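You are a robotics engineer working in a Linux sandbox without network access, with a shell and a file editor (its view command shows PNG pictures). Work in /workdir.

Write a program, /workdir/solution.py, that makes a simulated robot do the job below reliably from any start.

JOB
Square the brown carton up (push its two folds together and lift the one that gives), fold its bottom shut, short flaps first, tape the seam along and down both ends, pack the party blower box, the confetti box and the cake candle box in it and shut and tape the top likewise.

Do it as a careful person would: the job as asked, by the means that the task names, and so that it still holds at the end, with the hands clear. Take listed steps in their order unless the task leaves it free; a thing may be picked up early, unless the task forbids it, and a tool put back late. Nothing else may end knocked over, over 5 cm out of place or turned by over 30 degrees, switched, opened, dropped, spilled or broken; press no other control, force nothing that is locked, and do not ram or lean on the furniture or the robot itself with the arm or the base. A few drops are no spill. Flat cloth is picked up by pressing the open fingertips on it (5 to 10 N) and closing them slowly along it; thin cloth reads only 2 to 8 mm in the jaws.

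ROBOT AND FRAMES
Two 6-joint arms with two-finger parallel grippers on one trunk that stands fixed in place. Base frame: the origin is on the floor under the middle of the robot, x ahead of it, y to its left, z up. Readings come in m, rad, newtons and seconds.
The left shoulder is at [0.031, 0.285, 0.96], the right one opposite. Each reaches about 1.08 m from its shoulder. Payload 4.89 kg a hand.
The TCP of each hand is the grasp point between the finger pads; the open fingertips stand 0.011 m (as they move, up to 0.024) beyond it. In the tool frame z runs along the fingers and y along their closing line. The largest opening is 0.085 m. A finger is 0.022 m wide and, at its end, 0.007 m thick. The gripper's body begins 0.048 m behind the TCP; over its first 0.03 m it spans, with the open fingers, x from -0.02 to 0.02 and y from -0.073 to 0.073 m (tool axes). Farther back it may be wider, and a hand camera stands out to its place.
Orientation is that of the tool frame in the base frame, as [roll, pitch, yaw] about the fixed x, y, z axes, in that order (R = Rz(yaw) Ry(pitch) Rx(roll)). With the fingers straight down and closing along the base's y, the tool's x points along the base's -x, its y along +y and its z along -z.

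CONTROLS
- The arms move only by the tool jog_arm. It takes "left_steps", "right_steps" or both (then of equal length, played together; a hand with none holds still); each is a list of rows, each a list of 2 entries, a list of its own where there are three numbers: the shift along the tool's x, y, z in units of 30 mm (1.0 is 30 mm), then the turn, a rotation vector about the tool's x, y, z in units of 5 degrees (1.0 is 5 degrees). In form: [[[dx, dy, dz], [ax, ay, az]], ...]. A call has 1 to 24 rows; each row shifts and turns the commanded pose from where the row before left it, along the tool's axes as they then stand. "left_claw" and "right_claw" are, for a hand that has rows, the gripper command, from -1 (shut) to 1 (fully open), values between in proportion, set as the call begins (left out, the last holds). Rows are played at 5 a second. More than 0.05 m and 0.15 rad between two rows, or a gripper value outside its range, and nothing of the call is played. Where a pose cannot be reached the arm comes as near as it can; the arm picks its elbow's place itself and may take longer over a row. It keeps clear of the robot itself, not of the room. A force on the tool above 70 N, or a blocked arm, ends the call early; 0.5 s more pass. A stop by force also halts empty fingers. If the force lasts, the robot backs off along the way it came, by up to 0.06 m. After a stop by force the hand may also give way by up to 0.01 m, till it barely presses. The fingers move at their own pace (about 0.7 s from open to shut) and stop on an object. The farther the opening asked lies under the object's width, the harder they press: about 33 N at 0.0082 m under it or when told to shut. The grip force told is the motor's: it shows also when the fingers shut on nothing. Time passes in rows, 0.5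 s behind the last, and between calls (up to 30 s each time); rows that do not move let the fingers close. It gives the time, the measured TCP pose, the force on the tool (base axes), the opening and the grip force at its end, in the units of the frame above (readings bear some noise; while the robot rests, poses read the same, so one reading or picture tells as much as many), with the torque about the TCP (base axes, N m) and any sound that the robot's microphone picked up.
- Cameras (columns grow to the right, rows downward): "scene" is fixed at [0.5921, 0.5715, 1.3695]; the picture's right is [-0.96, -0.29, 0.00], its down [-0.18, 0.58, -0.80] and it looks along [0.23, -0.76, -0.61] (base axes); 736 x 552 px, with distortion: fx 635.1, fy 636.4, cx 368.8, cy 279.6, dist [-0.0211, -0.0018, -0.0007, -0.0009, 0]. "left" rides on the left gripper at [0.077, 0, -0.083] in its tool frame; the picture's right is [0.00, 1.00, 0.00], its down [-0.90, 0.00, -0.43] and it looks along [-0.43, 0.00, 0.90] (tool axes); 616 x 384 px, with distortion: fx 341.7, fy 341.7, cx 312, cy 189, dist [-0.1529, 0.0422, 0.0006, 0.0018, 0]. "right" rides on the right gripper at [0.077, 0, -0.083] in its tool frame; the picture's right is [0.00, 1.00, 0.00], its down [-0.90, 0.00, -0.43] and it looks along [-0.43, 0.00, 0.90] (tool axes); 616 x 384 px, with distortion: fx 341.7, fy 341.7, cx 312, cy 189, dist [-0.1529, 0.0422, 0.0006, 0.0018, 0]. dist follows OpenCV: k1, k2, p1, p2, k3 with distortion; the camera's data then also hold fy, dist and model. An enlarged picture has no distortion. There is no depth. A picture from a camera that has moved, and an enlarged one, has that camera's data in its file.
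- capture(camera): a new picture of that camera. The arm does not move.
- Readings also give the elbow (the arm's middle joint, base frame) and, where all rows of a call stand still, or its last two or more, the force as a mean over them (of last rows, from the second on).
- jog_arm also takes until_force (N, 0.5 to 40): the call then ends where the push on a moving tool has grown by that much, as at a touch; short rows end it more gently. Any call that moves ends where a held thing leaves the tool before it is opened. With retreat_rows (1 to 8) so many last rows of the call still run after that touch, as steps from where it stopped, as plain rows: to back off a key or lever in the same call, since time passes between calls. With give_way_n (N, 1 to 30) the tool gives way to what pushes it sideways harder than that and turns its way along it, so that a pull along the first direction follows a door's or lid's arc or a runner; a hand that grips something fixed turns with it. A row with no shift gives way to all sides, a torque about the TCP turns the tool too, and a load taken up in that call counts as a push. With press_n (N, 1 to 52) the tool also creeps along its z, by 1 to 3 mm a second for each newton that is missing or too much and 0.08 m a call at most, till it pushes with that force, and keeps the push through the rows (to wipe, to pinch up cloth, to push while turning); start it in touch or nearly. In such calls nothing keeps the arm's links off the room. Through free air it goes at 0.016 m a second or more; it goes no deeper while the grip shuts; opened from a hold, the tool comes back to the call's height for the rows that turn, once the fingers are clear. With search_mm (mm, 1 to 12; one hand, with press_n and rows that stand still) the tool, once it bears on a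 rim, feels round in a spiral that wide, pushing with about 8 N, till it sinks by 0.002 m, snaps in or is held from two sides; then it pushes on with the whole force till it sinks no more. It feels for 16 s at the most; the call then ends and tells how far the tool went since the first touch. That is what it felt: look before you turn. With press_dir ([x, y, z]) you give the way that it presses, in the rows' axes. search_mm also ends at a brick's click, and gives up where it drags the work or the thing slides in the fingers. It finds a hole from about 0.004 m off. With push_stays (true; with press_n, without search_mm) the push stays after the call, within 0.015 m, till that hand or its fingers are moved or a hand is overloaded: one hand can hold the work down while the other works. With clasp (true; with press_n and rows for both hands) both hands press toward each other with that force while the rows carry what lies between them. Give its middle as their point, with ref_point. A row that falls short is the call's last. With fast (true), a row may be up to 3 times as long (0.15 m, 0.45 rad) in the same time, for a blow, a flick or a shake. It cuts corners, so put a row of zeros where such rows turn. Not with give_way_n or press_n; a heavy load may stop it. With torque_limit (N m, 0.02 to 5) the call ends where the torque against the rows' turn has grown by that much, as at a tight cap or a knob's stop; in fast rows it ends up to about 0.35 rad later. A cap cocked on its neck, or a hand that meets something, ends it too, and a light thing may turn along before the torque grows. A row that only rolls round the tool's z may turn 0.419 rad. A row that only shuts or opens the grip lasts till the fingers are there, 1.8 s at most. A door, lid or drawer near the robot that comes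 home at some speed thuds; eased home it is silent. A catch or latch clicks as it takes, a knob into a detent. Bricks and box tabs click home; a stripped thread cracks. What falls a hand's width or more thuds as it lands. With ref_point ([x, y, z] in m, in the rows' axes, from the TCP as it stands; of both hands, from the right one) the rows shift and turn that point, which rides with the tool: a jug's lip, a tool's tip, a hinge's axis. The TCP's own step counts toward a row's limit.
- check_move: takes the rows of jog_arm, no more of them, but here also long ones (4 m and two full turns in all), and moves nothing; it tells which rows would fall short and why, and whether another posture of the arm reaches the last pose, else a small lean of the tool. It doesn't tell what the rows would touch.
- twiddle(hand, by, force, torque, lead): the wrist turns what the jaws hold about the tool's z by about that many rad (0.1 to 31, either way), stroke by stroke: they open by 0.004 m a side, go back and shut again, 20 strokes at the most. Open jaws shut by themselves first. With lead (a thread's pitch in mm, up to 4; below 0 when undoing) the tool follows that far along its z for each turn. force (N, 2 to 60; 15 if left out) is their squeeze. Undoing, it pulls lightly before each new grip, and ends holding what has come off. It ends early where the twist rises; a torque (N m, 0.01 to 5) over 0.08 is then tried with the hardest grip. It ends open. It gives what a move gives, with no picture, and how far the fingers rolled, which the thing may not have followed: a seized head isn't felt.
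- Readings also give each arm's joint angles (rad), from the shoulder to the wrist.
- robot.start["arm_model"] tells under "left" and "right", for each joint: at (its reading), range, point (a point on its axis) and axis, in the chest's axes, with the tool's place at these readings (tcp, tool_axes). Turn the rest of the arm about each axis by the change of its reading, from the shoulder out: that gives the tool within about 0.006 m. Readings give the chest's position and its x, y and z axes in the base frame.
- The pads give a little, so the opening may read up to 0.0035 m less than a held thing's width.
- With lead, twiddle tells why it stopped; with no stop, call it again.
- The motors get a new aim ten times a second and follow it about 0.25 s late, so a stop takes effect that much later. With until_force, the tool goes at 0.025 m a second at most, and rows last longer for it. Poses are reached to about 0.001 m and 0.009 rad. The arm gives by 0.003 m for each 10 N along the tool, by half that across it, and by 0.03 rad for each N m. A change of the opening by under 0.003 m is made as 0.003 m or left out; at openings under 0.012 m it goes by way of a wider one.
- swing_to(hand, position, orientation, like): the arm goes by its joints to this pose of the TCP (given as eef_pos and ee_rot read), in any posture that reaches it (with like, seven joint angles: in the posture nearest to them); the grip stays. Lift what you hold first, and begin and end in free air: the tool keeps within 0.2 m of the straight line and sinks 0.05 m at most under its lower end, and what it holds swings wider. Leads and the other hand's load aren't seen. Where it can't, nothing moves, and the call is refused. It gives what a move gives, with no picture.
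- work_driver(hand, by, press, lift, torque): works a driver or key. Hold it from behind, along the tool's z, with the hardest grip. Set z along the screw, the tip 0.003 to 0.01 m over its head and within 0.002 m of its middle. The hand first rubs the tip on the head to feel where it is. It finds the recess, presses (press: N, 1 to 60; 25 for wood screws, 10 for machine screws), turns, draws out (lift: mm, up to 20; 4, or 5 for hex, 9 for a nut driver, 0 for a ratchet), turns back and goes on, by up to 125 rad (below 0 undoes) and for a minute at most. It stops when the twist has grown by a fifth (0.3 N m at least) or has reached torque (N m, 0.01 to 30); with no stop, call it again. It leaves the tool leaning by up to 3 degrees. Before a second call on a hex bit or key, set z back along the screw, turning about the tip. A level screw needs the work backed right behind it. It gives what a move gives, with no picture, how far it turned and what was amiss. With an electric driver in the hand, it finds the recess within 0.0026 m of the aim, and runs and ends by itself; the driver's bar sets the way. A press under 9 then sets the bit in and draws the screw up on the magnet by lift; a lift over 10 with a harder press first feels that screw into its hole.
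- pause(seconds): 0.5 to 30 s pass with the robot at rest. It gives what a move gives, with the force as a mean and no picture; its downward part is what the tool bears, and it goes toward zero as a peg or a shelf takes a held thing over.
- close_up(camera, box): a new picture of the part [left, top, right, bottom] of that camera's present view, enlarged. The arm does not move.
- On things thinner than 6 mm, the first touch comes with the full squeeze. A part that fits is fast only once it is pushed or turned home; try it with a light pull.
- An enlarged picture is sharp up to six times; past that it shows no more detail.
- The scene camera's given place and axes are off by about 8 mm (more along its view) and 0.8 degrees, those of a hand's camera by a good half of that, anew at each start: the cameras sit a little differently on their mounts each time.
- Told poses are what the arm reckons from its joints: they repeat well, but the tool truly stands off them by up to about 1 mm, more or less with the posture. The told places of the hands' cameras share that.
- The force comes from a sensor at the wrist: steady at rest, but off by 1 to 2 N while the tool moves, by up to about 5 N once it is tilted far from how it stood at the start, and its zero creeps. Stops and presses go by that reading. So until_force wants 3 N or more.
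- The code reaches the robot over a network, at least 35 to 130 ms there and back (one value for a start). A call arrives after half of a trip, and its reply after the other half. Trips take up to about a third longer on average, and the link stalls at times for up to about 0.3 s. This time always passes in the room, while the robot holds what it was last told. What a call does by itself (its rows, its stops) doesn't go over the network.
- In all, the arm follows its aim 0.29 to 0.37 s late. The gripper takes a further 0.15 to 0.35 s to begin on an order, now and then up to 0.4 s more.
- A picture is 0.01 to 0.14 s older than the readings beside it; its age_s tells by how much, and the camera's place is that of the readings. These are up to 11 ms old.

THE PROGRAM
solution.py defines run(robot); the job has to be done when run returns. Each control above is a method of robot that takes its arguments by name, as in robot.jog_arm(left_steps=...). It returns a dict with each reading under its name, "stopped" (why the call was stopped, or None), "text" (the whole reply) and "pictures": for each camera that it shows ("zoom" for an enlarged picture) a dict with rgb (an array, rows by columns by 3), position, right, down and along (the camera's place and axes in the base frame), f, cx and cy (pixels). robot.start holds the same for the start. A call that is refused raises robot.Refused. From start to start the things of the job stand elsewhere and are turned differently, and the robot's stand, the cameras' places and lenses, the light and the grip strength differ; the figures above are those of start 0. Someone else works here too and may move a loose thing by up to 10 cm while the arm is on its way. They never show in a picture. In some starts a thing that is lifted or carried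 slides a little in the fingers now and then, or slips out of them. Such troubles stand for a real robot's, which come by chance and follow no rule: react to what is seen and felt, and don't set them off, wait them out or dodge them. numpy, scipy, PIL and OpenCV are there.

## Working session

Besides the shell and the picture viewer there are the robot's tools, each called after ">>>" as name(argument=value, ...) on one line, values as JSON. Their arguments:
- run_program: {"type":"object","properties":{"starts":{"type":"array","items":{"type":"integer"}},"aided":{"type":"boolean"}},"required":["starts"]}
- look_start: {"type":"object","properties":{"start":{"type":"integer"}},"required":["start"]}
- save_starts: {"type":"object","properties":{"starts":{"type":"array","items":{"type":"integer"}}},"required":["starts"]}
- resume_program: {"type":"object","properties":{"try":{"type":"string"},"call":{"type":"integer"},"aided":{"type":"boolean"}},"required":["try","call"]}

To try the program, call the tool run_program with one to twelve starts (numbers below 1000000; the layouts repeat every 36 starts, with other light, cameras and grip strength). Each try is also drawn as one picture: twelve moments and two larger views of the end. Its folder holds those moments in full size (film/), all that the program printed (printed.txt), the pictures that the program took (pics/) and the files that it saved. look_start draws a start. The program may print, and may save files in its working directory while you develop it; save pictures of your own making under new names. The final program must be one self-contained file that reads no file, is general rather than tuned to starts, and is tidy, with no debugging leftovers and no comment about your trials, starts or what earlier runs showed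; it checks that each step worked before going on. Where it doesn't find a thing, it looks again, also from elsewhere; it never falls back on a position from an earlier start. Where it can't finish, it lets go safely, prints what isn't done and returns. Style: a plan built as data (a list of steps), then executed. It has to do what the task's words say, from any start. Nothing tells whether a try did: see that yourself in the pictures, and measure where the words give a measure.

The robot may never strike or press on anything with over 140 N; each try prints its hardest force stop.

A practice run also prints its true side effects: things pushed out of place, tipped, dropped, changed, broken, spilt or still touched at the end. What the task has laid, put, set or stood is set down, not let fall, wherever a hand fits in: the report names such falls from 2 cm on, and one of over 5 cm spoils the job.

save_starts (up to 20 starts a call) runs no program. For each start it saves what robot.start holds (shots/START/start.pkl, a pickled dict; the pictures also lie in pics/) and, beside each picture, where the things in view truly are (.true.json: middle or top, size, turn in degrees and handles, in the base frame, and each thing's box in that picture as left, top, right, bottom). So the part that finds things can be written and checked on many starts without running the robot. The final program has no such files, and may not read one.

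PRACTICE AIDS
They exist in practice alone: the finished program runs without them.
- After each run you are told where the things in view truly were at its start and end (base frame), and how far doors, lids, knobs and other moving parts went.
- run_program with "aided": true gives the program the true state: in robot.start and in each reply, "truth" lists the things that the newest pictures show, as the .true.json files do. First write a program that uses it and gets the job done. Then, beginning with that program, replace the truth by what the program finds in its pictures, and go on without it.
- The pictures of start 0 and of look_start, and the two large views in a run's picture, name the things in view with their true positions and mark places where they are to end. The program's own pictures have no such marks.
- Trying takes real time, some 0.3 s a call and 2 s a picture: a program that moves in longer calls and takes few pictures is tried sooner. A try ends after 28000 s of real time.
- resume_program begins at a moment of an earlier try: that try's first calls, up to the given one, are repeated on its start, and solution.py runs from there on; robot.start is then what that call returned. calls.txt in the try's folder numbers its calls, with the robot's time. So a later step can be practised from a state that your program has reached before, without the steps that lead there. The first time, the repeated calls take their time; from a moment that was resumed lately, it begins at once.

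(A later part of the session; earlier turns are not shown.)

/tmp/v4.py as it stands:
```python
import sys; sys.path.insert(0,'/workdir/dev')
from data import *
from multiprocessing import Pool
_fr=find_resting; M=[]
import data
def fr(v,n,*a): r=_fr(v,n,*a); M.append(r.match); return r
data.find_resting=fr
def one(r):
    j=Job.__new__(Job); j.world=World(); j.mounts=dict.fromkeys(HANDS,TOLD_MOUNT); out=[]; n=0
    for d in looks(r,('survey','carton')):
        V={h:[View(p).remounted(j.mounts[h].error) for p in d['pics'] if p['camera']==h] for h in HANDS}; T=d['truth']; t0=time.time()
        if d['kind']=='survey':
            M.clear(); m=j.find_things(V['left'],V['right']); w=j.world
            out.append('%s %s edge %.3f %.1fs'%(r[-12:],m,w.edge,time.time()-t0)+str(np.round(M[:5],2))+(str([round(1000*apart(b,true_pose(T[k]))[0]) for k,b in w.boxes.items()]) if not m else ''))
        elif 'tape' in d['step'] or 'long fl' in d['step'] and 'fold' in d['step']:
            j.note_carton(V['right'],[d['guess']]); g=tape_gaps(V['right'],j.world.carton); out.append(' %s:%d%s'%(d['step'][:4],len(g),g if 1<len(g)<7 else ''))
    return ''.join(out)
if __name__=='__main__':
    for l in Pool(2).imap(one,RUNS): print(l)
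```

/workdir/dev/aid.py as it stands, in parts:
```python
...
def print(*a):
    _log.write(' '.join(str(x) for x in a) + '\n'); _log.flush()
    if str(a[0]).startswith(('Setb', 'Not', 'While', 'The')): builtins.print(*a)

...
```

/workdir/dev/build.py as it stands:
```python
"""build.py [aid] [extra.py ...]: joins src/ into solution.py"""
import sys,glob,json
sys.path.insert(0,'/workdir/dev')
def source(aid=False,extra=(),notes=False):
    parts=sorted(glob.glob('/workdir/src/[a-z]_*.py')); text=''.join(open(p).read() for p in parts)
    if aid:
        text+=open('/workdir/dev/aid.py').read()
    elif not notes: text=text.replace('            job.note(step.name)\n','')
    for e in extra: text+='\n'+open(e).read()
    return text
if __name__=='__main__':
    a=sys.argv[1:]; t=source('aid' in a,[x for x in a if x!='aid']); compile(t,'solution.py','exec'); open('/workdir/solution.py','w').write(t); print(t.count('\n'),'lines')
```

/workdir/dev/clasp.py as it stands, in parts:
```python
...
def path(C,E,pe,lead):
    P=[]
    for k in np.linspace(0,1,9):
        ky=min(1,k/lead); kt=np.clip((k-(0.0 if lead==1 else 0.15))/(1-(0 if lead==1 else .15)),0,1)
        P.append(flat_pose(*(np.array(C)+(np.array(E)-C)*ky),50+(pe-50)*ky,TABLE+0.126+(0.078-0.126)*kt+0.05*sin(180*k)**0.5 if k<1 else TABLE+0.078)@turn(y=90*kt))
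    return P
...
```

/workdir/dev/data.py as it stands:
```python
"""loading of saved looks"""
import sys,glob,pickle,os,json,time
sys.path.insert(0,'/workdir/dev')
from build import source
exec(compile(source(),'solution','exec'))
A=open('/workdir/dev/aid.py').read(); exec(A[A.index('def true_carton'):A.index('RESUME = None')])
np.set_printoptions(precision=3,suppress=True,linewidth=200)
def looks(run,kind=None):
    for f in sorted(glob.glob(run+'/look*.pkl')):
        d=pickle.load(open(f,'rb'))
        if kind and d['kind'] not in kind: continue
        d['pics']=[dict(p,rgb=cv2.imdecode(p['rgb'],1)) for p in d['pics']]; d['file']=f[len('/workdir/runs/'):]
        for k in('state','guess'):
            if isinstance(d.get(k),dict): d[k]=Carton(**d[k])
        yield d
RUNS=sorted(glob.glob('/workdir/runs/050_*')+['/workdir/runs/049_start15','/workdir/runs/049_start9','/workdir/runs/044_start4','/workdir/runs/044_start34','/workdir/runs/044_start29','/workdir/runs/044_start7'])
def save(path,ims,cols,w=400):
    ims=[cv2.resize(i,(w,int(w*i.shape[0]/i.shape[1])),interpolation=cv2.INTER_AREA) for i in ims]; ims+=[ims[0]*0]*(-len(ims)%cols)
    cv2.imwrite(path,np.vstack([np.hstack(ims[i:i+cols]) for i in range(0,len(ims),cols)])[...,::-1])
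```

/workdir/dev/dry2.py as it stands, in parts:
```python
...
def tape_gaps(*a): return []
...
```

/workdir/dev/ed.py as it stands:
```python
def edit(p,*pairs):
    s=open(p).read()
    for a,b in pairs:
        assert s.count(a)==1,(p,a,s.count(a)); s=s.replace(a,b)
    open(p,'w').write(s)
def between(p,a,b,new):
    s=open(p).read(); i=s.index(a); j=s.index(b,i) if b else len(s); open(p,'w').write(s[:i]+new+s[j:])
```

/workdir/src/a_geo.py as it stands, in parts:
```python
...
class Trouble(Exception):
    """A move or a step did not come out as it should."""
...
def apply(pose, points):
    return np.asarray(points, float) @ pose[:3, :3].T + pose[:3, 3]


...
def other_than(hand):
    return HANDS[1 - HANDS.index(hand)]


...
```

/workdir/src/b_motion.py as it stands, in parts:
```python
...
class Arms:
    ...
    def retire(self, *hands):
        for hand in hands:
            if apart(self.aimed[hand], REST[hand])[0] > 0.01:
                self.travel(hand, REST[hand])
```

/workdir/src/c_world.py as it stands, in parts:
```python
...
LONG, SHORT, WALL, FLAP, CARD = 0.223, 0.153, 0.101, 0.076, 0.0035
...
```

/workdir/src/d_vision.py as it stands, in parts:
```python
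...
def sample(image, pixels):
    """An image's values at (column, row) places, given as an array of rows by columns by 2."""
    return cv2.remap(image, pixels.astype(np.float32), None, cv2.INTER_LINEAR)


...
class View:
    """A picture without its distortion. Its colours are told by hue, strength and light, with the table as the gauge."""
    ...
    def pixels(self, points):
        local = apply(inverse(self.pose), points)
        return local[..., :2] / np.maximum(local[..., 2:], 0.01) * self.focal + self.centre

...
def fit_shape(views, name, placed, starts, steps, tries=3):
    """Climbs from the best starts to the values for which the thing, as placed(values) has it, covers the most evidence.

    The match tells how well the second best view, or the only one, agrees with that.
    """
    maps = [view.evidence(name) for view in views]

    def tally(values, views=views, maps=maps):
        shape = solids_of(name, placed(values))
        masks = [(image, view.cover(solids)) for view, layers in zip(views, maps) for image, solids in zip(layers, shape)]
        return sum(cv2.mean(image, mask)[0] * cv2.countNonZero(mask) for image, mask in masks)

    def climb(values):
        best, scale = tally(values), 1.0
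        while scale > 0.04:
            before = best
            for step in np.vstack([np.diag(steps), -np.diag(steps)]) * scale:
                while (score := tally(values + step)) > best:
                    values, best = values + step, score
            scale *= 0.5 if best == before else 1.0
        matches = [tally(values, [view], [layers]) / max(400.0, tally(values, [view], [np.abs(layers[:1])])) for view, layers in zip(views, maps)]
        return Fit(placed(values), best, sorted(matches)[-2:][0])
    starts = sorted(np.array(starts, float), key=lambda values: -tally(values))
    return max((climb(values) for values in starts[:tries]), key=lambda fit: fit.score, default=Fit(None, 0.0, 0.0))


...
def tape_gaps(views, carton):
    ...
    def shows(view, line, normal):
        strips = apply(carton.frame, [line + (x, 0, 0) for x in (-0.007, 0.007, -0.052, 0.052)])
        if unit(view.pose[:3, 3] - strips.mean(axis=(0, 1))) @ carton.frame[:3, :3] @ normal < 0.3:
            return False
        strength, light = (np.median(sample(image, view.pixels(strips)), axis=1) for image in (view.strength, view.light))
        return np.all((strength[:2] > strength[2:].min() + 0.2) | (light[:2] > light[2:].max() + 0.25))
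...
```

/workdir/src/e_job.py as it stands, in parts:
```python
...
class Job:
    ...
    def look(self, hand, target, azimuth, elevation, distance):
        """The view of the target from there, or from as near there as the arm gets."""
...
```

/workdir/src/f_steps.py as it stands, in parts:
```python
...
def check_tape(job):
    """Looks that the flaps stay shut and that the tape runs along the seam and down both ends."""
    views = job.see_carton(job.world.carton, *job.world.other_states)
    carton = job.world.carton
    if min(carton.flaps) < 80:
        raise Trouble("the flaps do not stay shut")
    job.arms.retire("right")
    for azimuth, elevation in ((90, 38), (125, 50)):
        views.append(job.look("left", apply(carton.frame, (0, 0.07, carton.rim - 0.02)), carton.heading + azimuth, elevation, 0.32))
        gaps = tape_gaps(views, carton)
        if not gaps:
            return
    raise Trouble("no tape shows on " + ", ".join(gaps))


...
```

```bash
cd /workdir; export OMP_NUM_THREADS=1 OPENBLAS_NUM_THREADS=1; python3 - <<'E'
import sys; sys.path.insert(0,'dev')
from ed import *
edit('src/d_vision.py',("@ normal < 0.3:","@ normal < 0.15:"),
('''        matches = [tally(values, [view], [layers]) / max(400.0, tally(values, [view], [np.abs(layers[:1])])) for view, layers in zip(views, maps)]
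''','''        matches = [tally(values, [view], [[np.maximum(layers[0], 0)]]) / max(400.0, tally(values, [view], [[view.telling]]))
                   for view, layers in zip(views, maps)]
'''),
("The match tells how well the second best view, or the only one, agrees with that.","The match is the share of its picture that has its colour, in the second best view or the only one."))
E
time python3 /tmp/v4.py
cat > /tmp/v5.py <<'E'
import sys; sys.path.insert(0,'/workdir/dev')
from data import *
for r in RUNS:
    for d in looks(r,('carton',)):
        if 'tape' in d['step']:
            v=View(d['pics'][0]); c=d['state']; top,end=c.rim+CARD/2,LONG/2+CARD/2; o=[]
            for line in (np.linspace((0,-end,top-0.014),(0,-end,top-0.034),9),np.linspace((0,-0.015,top),(0,0.015,top),9)):
                strips=apply(c.frame,[line+(x,0,0) for x in (-0.007,0.007,-0.052,0.052)]); o+=[np.median(sample(i,v.pixels(strips)),axis=1).round(2) for i in (v.strength,v.light)]
            print(d['file'][4:-4],*o)
E
python3 /tmp/v5.py
```

```text
/044_start29 None edge 0.678 4.6s[0.78 0.55 0.7  0.53 0.47][3, 3, 2]
/044_start34 None edge 0.628 4.7s[0.75 0.45 0.42 0.5  0.51][4, 4, 3]
s/044_start4 None edge 0.575 4.3s[0.7  0.48 0.47 0.53 0.51][8, 8, 5]
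s/044_start7 None edge 0.580 4.4s[0.73 0.49 0.55 0.52 0.5 ][3, 5, 5] fold:7 tape:7
/049_start15 None edge 0.678 4.3s[0.89 0.42 0.56 0.49 0.44][4, 5, 5] fold:7 tape:7 tape:2['the left end', 'the right end'] fold:7 tape:7 tape:2['the left end', 'the right end']
s/049_start9 None edge 0.580 4.4s[0.79 0.47 0.56 0.53 0.49][2, 4, 2] fold:7 tape:7
050_start106 None edge 0.628 4.4s[0.69 0.42 0.43 0.5  0.5 ][5, 6, 2] fold:7 tape:7 tape:2['the left end', 'the right end'] fold:7 tape:7 tape:2['the left end', 'the right end']
050_start132 None edge 0.578 4.4s[0.85 0.46 0.55 0.53 0.5 ][2, 2, 2] fold:7 tape:7 tape:2['the left end', 'the right end']
050_start151 None edge 0.580 4.6s[0.74 0.49 0.52 0.47 0.49][8, 6, 7] fold:7 tape:7 tape:2['the left end', 'the right end'] fold:7 tape:7 tape:2['the left end', 'the right end']
050_start184 None edge 0.580 4.2s[0.72 0.45 0.54 0.5  0.52][2, 3, 1] fold:7 tape:7 tape:2['the left end', 'the right end'] fold:7 tape:7 tape:2['the left end', 'the right end']
050_start229 None edge 0.580 4.6s[0.69 0.39 0.59 0.39 0.46][1, 2, 2] fold:7 tape:7
/050_start65 None edge 0.675 4.6s[0.8  0.77 0.67 0.51 0.46][3, 2, 2] fold:7 tape:7
/050_start71 None edge 0.580 4.4s[0.78 0.5  0.58 0.47 0.53][4, 4, 4] fold:7 tape:7 tape:2['the left end', 'the right end'] fold:7 tape:7 tape:2['the left end', 'the right end']
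/050_start95 None edge 0.628 4.3s[0.83 0.46 0.65 0.48 0.49][4, 4, 4] fold:7 tape:7 tape:2['the left end', 'the right end']
start7/look08 [0.46 0.46 0.46 0.46] [-0.93 -0.93 -0.93 -0.95] [0.42 0.45 0.44 0.45] [-0.49 -0.58 -0.54 -0.55]
start15/look08 [0.48 0.49 0.48 0.48] [-0.92 -0.92 -0.91 -0.95] [0.44 0.46 0.46 0.47] [-0.51 -0.6  -0.57 -0.57]
start15/look10 [0.58 0.56 0.48 0.47] [-0.84 -0.83 -0.88 -0.94] [0.97 0.96 0.46 0.46] [-0.71 -0.71 -0.54 -0.54]
start15/look26 [0.46 0.46 0.47 0.47] [-0.9  -0.9  -0.94 -0.95] [0.44 0.45 0.48 0.46] [-0.53 -0.52 -0.63 -0.5 ]
start15/look28 [0.55 0.55 0.46 0.47] [-0.75 -0.75 -0.92 -0.94] [1.   1.   0.47 0.46] [-0.73 -0.73 -0.59 -0.48]
start9/look08 [0.48 0.47 0.49 0.47] [-1.   -0.99 -0.99 -1.  ] [0.44 0.49 0.47 0.48] [-0.62 -0.64 -0.56 -0.56]
start106/look09 [0.49 0.47 0.48 0.48] [-0.94 -0.95 -0.97 -0.95] [0.46 0.46 0.44 0.45] [-0.75 -0.57 -0.54 -0.52]
start106/look14 [0.57 0.57 0.49 0.48] [-0.86 -0.84 -0.97 -0.94] [0.98 0.98 0.45 0.45] [-0.67 -0.67 -0.5  -0.49]
start106/look34 [0.45 0.46 0.46 0.46] [-0.88 -0.88 -0.92 -0.9 ] [0.46 0.44 0.45 0.44] [-0.73 -0.48 -0.59 -0.47]
start106/look39 [0.5  0.47 0.47 0.46] [-0.73 -0.73 -0.92 -0.93] [1.02 1.   0.45 0.44] [-0.7  -0.69 -0.55 -0.45]
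start132/look09 [0.48 0.47 0.48 0.47] [-0.94 -0.93 -0.93 -0.95] [0.44 0.43 0.44 0.46] [-0.47 -0.53 -0.52 -0.51]
start132/look14 [0.53 0.52 0.48 0.47] [-0.81 -0.79 -0.92 -0.94] [0.98 0.99 0.44 0.45] [-0.68 -0.67 -0.49 -0.49]
start151/look09 [0.47 0.46 0.48 0.47] [-0.94 -0.94 -0.95 -0.97] [0.45 0.45 0.45 0.47] [-0.53 -0.61 -0.57 -0.57]
start151/look14 [0.56 0.55 0.47 0.46] [-0.85 -0.85 -0.95 -0.98] [1.01 1.01 0.46 0.47] [-0.73 -0.73 -0.54 -0.54]
start151/look30 [0.45 0.46 0.47 0.46] [-0.93 -0.95 -0.95 -0.98] [0.46 0.44 0.47 0.46] [-0.55 -0.51 -0.63 -0.52]
start151/look35 [0.5  0.51 0.46 0.47] [-0.74 -0.75 -0.92 -0.99] [1.02 1.01 0.46 0.46] [-0.74 -0.73 -0.58 -0.49]
start184/look09 [0.49 0.49 0.49 0.49] [-0.97 -0.99 -0.98 -0.97] [0.45 0.47 0.47 0.48] [-0.49 -0.58 -0.56 -0.55]
start184/look14 [0.54 0.53 0.49 0.48] [-0.83 -0.82 -0.98 -0.96] [1.   1.   0.46 0.47] [-0.71 -0.71 -0.51 -0.52]
start184/look34 [0.47 0.47 0.47 0.46] [-0.95 -0.95 -0.97 -0.99] [0.44 0.45 0.47 0.46] [-0.53 -0.5  -0.61 -0.5 ]
start184/look39 [0.49 0.47 0.47 0.47] [-0.78 -0.77 -0.95 -1.  ] [1.02 1.03 0.48 0.46] [-0.74 -0.73 -0.59 -0.47]
start229/look09 [0.46 0.46 0.46 0.45] [-1.06 -1.04 -1.06 -1.02] [0.46 0.45 0.45 0.48] [-0.56 -0.75 -0.6  -0.59]
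start65/look09 [0.49 0.49 0.5  0.48] [-0.95 -0.95 -0.97 -0.96] [0.46 0.44 0.45 0.46] [-0.53 -0.6  -0.57 -0.58]
start71/look09 [0.48 0.46 0.47 0.48] [-0.96 -0.95 -0.94 -1.  ] [0.44 0.44 0.45 0.45] [-0.49 -0.56 -0.52 -0.53]
start71/look14 [0.54 0.51 0.47 0.47] [-0.83 -0.83 -0.94 -1.  ] [0.99 0.99 0.45 0.46] [-0.69 -0.69 -0.5  -0.52]
start71/look30 [0.46 0.46 0.46 0.45] [-0.9  -0.92 -0.89 -0.98] [0.45 0.43 0.46 0.45] [-0.5  -0.47 -0.58 -0.48]
start71/look35 [0.47 0.47 0.46 0.45] [-0.74 -0.75 -0.9  -0.96] [1.02 1.02 0.45 0.45] [-0.7  -0.7  -0.55 -0.46]
start95/look09 [0.48 0.47 0.48 0.47] [-0.92 -0.92 -0.9  -0.92] [0.42 0.46 0.45 0.46] [-0.57 -0.6  -0.55 -0.55]
start95/look14 [0.5  0.48 0.46 0.46] [-0.75 -0.73 -0.87 -0.89] [1.01 1.02 0.44 0.46] [-0.73 -0.73 -0.52 -0.53]
real	0m46.981s
user	1m29.908s
sys	0m0.530s
```

```bash
cd /workdir; export OMP_NUM_THREADS=1 OPENBLAS_NUM_THREADS=1; python3 - <<'E'
import sys; sys.path.insert(0,'dev')
from ed import *
edit('src/d_vision.py',("@ normal < 0.15:","@ normal < 0.3:"))
between('src/f_steps.py','''    job.arms.retire("right")
    for azimuth''','''    raise Trouble("no tape shows''','''    for ends in ((("right", -125, 35), ("left", 90, 35)), (("left", 120, 45), ("right", -100, 45))):
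        for hand, azimuth, elevation in ends:
            job.arms.retire(other_than(hand))
            end = apply(carton.frame, (0, np.sign(azimuth) * LONG / 2, carton.rim - 0.03))
            views.append(job.look(hand, end, carton.heading + azimuth, elevation, 0.29))
        gaps = tape_gaps(views, carton)
        if not gaps:
            return
''')
E
python3 dev/dry2.py 5 7 9 15 29 34| cut -c1-200; python3 dev/build.py aid
```

```text
 5 t=866 chk 5 calls 310 pics 72 cpu 8 C(0.78 -0.20) 
 7 t=747 chk 8 calls 259 pics 66 cpu 5 C(0.70 -0.25) stand it up, bottom on top: rstand 0.026
 9 t=752 chk 7 calls 259 pics 66 cpu 5 C(0.70 -0.25) 
15 t=898 chk 5 calls 321 pics 79 cpu 8 C(0.78 -0.20) 
29 t=816 chk 7 calls 281 pics 73 cpu 5 C(0.78 -0.20) 
34 t=797 chk 5 calls 288 pics 70 cpu 7 C(0.72 -0.20) square the carton up: rgun 0.000
1814 lines
```

>>> run_program(starts=[132,229,95,65], aided=true)

```text
start 132: the program ran to its end; ended at 1247 s after 521 calls; force stops 0; side effects: none; picture: runs/051_start132/film.png
truly, at the start (base frame, m): brown carton middle [0.823, -0.202, 0.742], turned -115.0 degrees; party blower box middle [0.806, 0.138, 0.768], turned -56.0 degrees; brown carton inside top [0.783, -0.183, 0.818], turned -115.0 degrees; confetti box middle [0.884, 0.193, 0.767], turned -52.0 degrees; cake candle box middle [0.729, 0.083, 0.763], turned -56.0 degrees; brown carton back bottom flap middle [0.679, -0.301, 0.751], turned to 0.0 degrees (shut 90.0, open 0.0); brown carton right bottom flap middle [0.668, -0.334, 0.744], turned to -0.0 degrees (shut 90.0, open 0.0); order board middle [0.806, 0.138, 0.745], turned -55.0 degrees; brown carton back wall middle [0.76, -0.338, 0.751], turned to 178.0 degrees (shut 90.0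, open 0.0); brown carton right wall middle [0.745, -0.37, 0.744], turned to 2.0 degrees (shut 90.0, open 0.0); brown carton front bottom flap middle [0.742, -0.165, 0.742], turned to 0.0 degrees (shut 90.0, open 0.0); brown carton right top flap middle [0.822, -0.406, 0.744], turned to -0.0 degrees (shut 90.0, open 0.0); brown carton back top flap middle [0.841, -0.375, 0.751], turned to 0.0 degrees (shut 90.0, open 0.0); brown carton left bottom flap middle [0.761, -0.134, 0.748], turned to 0.0 degrees (shut 90.0, open 0.0); red tape gun middle [0.805, -0.551, 0.769], turned 2.0 degrees; brown carton left wall middle [0.838, -0.17, 0.748], turned to 2.0 degrees (shut 90.0, open 0.0)
truly, at the end (base frame, m): brown carton middle [0.75, -0.14, 0.792], turned -41.0 degrees; brown carton back top flap middle [0.677, -0.23, 0.843], turned to 90.3 degrees (shut 90.0, open 0.0); brown carton back wall middle [0.652, -0.259, 0.792], turned to 91.4 degrees (shut 90.0, open 0.0)
truly, parts that move: brown carton back bottom flap turns from 90 (shut) to 0 (open) degrees: 0 at the start, -9.5 to 90.5 on the way, 90 at the end; brown carton right bottom flap turns from 90 (shut) to 0 (open) degrees: -0 at the start, -0 to 172 on the way, 89.9 at the end; brown carton back wall turns from 90 (shut) to 0 (open) degrees: 178 at the start, 45 to 178 on the way, 91.4 at the end; brown carton right wall turns from 90 (shut) to 0 (open) degrees: 2 at the start, 2 to 135 on the way, 88.6 at the end; brown carton front bottom flap turns from 90 (shut) to 0 (open) degrees: 0 at the start, 0 to 90.4 on the way, 90 at the end; brown carton right top flap turns from 90 (shut) to 0 (open) degrees: -0 at the start, -0 to 166.3 on the way, 90.1 at the end; brown carton back top flap turns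 from 90 (shut) to 0 (open) degrees: 0 at the start, -63.8 to 90.4 on the way, 90.3 at the end; brown carton left bottom flap turns from 90 (shut) to 0 (open) degrees: 0 at the start, 0 to 160.6 on the way, 89.7 at the end
Setback while trying to tape the bottom: the tape gun's handle has slipped out of the fingers.
Setback while trying to pack the party blower box: the party blower box has slipped out of the fingers.
Setback while trying to pack the cake candle box: a hand has met something on its way in.
The carton is packed and taped.

start 229: the program ran to its end; ended at 976 s after 404 calls; force stops 0; side effects: none; picture: runs/051_start229/film.png
truly, at the start (base frame, m): brown carton middle [0.825, -0.058, 0.742], turned -93.0 degrees; party blower box middle [0.752, 0.279, 0.768], turned 153.0 degrees; brown carton inside top [0.78, -0.056, 0.818], turned -93.0 degrees; confetti box middle [0.712, 0.193, 0.767], turned 157.0 degrees; cake candle box middle [0.793, 0.365, 0.763], turned 153.0 degrees; brown carton back bottom flap middle [0.728, -0.203, 0.751], turned to 0.0 degrees (shut 90.0, open 0.0); brown carton right bottom flap middle [0.73, -0.238, 0.744], turned to -0.0 degrees (shut 90.0, open 0.0); brown carton back wall middle [0.817, -0.208, 0.751], turned to 178.0 degrees (shut 90.0, open 0.0); brown carton front bottom flap middle [0.736, -0.053, 0.742], turned to 0.0 degrees (shut 90.0, open 0.0); red tape gun middle [0.791, -0.43, 0.769], turned 0.0 degrees; brown carton left bottom flap middle [0.742, -0.019, 0.748], turned to 0.0 degrees (shut 90.0, open 0.0); brown carton back top flap middle [0.905, -0.213, 0.751], turned to 0.0 degrees (shut 90.0, open 0.0); brown carton left wall middle [0.826, -0.023, 0.748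], turned to 2.0 degrees (shut 90.0, open 0.0); order board middle [0.752, 0.279, 0.745], turned 155.0 degrees; brown carton front top flap middle [0.913, -0.063, 0.742], turned to 0.0 degrees (shut 90.0, open 0.0); brown carton left top flap middle [0.911, -0.028, 0.748], turned to 0.0 degrees (shut 90.0, open 0.0)
truly, at the end (base frame, m): brown carton middle [0.753, -0.141, 0.792], turned -40.0 degrees; brown carton back top flap middle [0.681, -0.231, 0.843], turned to 90.3 degrees (shut 90.0, open 0.0); brown carton back wall middle [0.656, -0.261, 0.792], turned to 91.1 degrees (shut 90.0, open 0.0)
truly, parts that move: brown carton back bottom flap turns from 90 (shut) to 0 (open) degrees: 0 at the start, -9.5 to 90.5 on the way, 90 at the end; brown carton right bottom flap turns from 90 (shut) to 0 (open) degrees: -0 at the start, -0 to 171.8 on the way, 89.7 at the end; brown carton back wall turns from 90 (shut) to 0 (open) degrees: 178 at the start, 45 to 178 on the way, 91.1 at the end; brown carton front bottom flap turns from 90 (shut) to 0 (open) degrees: 0 at the start, 0 to 90.4 on the way, 90 at the end; brown carton left bottom flap turns from 90 (shut) to 0 (open) degrees: 0 at the start, 0 to 159 on the way, 89.7 at the end; brown carton back top flap turns from 90 (shut) to 0 (open) degrees: 0 at the start, -63.1 to 90.4 on the way, 90.3 at the end; brown carton left wall turns from 90 (shut) to 0 (open) degrees: 2 at the start, 2 to 135 on the way, 88.9 at the end; brown carton front top flap turns from 90 (shut) to 0 (open) degrees: 0 at the start, -58.6 to 90.4 on the way, 90.3 at the end
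The carton is packed and taped.

start 95: the program ran to its end; ended at 923 s after 415 calls; force stops 0; side effects: none; picture: runs/051_start95/film.png
truly, at the start (base frame, m): brown carton middle [0.84, -0.215, 0.742], turned -98.0 degrees; party blower box middle [0.847, 0.101, 0.768], turned 126.0 degrees; brown carton inside top [0.796, -0.208, 0.818], turned -98.0 degrees; confetti box middle [0.771, 0.043, 0.767], turned 130.0 degrees; cake candle box middle [0.922, 0.159, 0.763], turned 126.0 degrees; brown carton back bottom flap middle [0.731, -0.351, 0.751], turned to 0.0 degrees (shut 90.0, open 0.0); brown carton right bottom flap middle [0.73, -0.386, 0.744], turned to -0.0 degrees (shut 90.0, open 0.0); brown carton front bottom flap middle [0.752, -0.202, 0.742], turned to 0.0 degrees (shut 90.0, open 0.0); brown carton back wall middle [0.819, -0.363, 0.751], turned to 178.0 degrees (shut 90.0, open 0.0); brown carton left bottom flap middle [0.761, -0.168, 0.748], turned to 0.0 degrees (shut 90.0, open 0.0); brown carton right wall middle [0.814, -0.398, 0.744], turned to 2.0 degrees (shut 90.0, open 0.0); brown carton left wall middle [0.845, -0.18, 0.748], turned to 2.0 degrees (shut 90.0, open 0.0); order board middle [0.847, 0.101, 0.745], turned 127.0 degrees; brown carton back top flap middle [0.907, -0.376, 0.751], turned to 0.0 degrees (shut 90.0, open 0.0); brown carton right top flap middle [0.898, -0.41, 0.744], turned to -0.0 degrees (shut 90.0, open 0.0); brown carton front top flap middle [0.928, -0.227, 0.742], turned to 0.0 degrees (shut 90.0, open 0.0)
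truly, at the end (base frame, m): brown carton middle [0.781, -0.14, 0.792], turned -43.0 degrees; party blower box middle [0.856, 0.107, 0.768], turned 128.0 degrees; brown carton inside top [0.729, -0.196, 0.748], turned -43.0 degrees; confetti box middle [0.771, 0.043, 0.767], turned 130.0 degrees; cake candle box middle [0.922, 0.159, 0.763], turned 126.0 degrees; brown carton back top flap middle [0.665, -0.269, 0.876], turned to -31.7 degrees (shut 90.0, open 0.0)
truly, parts that move: brown carton back bottom flap turns from 90 (shut) to 0 (open) degrees: 0 at the start, -9.3 to 90.5 on the way, 90.3 at the end; brown carton right bottom flap turns from 90 (shut) to 0 (open) degrees: -0 at the start, -0 to 172 on the way, 90.4 at the end; brown carton front bottom flap turns from 90 (shut) to 0 (open) degrees: 0 at the start, -1.5 to 90.4 on the way, 90.3 at the end; brown carton back wall turns from 90 (shut) to 0 (open) degrees: 178 at the start, 45 to 178 on the way, 91.2 at the end; brown carton left bottom flap turns from 90 (shut) to 0 (open) degrees: 0 at the start, 0 to 159.7 on the way, 90 at the end; brown carton right wall turns from 90 (shut) to 0 (open) degrees: 2 at the start, 2 to 135 on the way, 88.8 at the end; brown carton left wall turns from 90 (shut) to 0 (open) degrees: 2 at the start, 2 to 135 on the way, 88.8 at the end; brown carton back top flap turns from 90 (shut) to 0 (open) degrees: 0 at the start, -65.3 to 3.8 on the way, -31.7 at the end
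Setback while trying to pack the party blower box: there is no place to set the party blower box down.
Setback while trying to pack the party blower box: there is no place to set the party blower box down.
Setback while trying to pack the party blower box: there is no place to set the party blower box down.
Setback while trying to pack the party blower box: there is no place to set the party blower box down.
Setback while trying to pack the party blower box: there is no place to set the party blower box down.
Setback while trying to pack the party blower box: there is no place to set the party blower box down.
Not done: pack the party blower box; pack the confetti box; pack the cake candle box; fold the top's short flaps; fold the top's long flaps; tape the top; put the tape gun back after the top; check the top's tape; take the hands away.

start 65: the program ran to its end; ended at 1075 s after 462 calls; force stops 0; side effects: none; picture: runs/051_start65/film.png
truly, at the start (base frame, m): party blower box middle [0.877, 0.044, 0.768], turned -110.0 degrees; brown carton inside top [0.835, -0.235, 0.818], turned -90.0 degrees; confetti box middle [0.967, 0.015, 0.767], turned -106.0 degrees; cake candle box middle [0.787, 0.073, 0.763], turned -110.0 degrees; brown carton back bottom flap middle [0.791, -0.385, 0.751], turned to 0.0 degrees (shut 90.0, open 0.0); brown carton right bottom flap middle [0.795, -0.42, 0.744], turned to -0.0 degrees (shut 90.0, open 0.0); brown carton back wall middle [0.88, -0.385, 0.751], turned to 178.0 degrees (shut 90.0, open 0.0); brown carton right wall middle [0.88, -0.42, 0.744], turned to 2.0 degrees (shut 90.0, open 0.0); brown carton front bottom flap middle [0.791, -0.235, 0.742], turned to 0.0 degrees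 (shut 90.0, open 0.0); brown carton left bottom flap middle [0.795, -0.2, 0.748], turned to 0.0 degrees (shut 90.0, open 0.0); red tape gun middle [0.891, -0.63, 0.769], turned 0.0 degrees; brown carton left wall middle [0.88, -0.2, 0.748], turned to 2.0 degrees (shut 90.0, open 0.0); brown carton right top flap middle [0.965, -0.42, 0.744], turned to -0.0 degrees (shut 90.0, open 0.0); brown carton back top flap middle [0.969, -0.385, 0.751], turned to 0.0 degrees (shut 90.0, open 0.0)
truly, at the end (base frame, m): brown carton middle [0.821, -0.142, 0.792], turned -41.0 degrees
truly, parts that move: brown carton back bottom flap turns from 90 (shut) to 0 (open) degrees: 0 at the start, -9.5 to 90.5 on the way, 90 at the end; brown carton right bottom flap turns from 90 (shut) to 0 (open) degrees: -0 at the start, -0 to 172 on the way, 89.7 at the end; brown carton back wall turns from 90 (shut) to 0 (open) degrees: 178 at the start, 45 to 178 on the way, 91 at the end; brown carton right wall turns from 90 (shut) to 0 (open) degrees: 2 at the start, 2 to 135 on the way, 89 at the end; brown carton front bottom flap turns from 90 (shut) to 0 (open) degrees: 0 at the start, 0 to 90.4 on the way, 90 at the end; brown carton left bottom flap turns from 90 (shut) to 0 (open) degrees: 0 at the start, 0 to 158.9 on the way, 89.7 at the end; brown carton left wall turns from 90 (shut) to 0 (open) degrees: 2 at the start, 2 to 135 on the way, 89 at the end; brown carton right top flap turns from 90 (shut) to 0 (open) degrees: -0 at the start, -0 to 167 on the way, 90.1 at the end
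The carton is packed and taped.
```

```bash
cd /workdir; ls; ls src dev; wc -l src/*; ls -d tries/* 2>/dev/null | tail -8; cat dev/log.sh
```

```text
dev
pics
runs
shots
solution.py
src
start0
v
dev:
aid.py
build.py
clasp.py
data.py
dr.py
dry.py
dry2.py
e1.py
ed.py
edges.json
edges.py
last.sh
lay2.py
lay3.py
layouts.py
lib0.py
lib1.py
log.sh
mont.py
old_long.py
old_stand.py
resume.py
show.sh
vis.py
x1.py
x_cal.py
x_ends.py
x_t.py
zm.sh

src:
a_geo.py
b_motion.py
c_world.py
d_vision.py
e_job.py
f_steps.py
g_main.py
  205 src/a_geo.py
  194 src/b_motion.py
  139 src/c_world.py
  343 src/d_vision.py
  134 src/e_job.py
  620 src/f_steps.py
   61 src/g_main.py
 1696 total
for d in $(ls -d /workdir/runs/*/ | sort | tail -${1:-1}); do echo "== $d"; cut -c1-${2:-220} $d/log.txt; done
```

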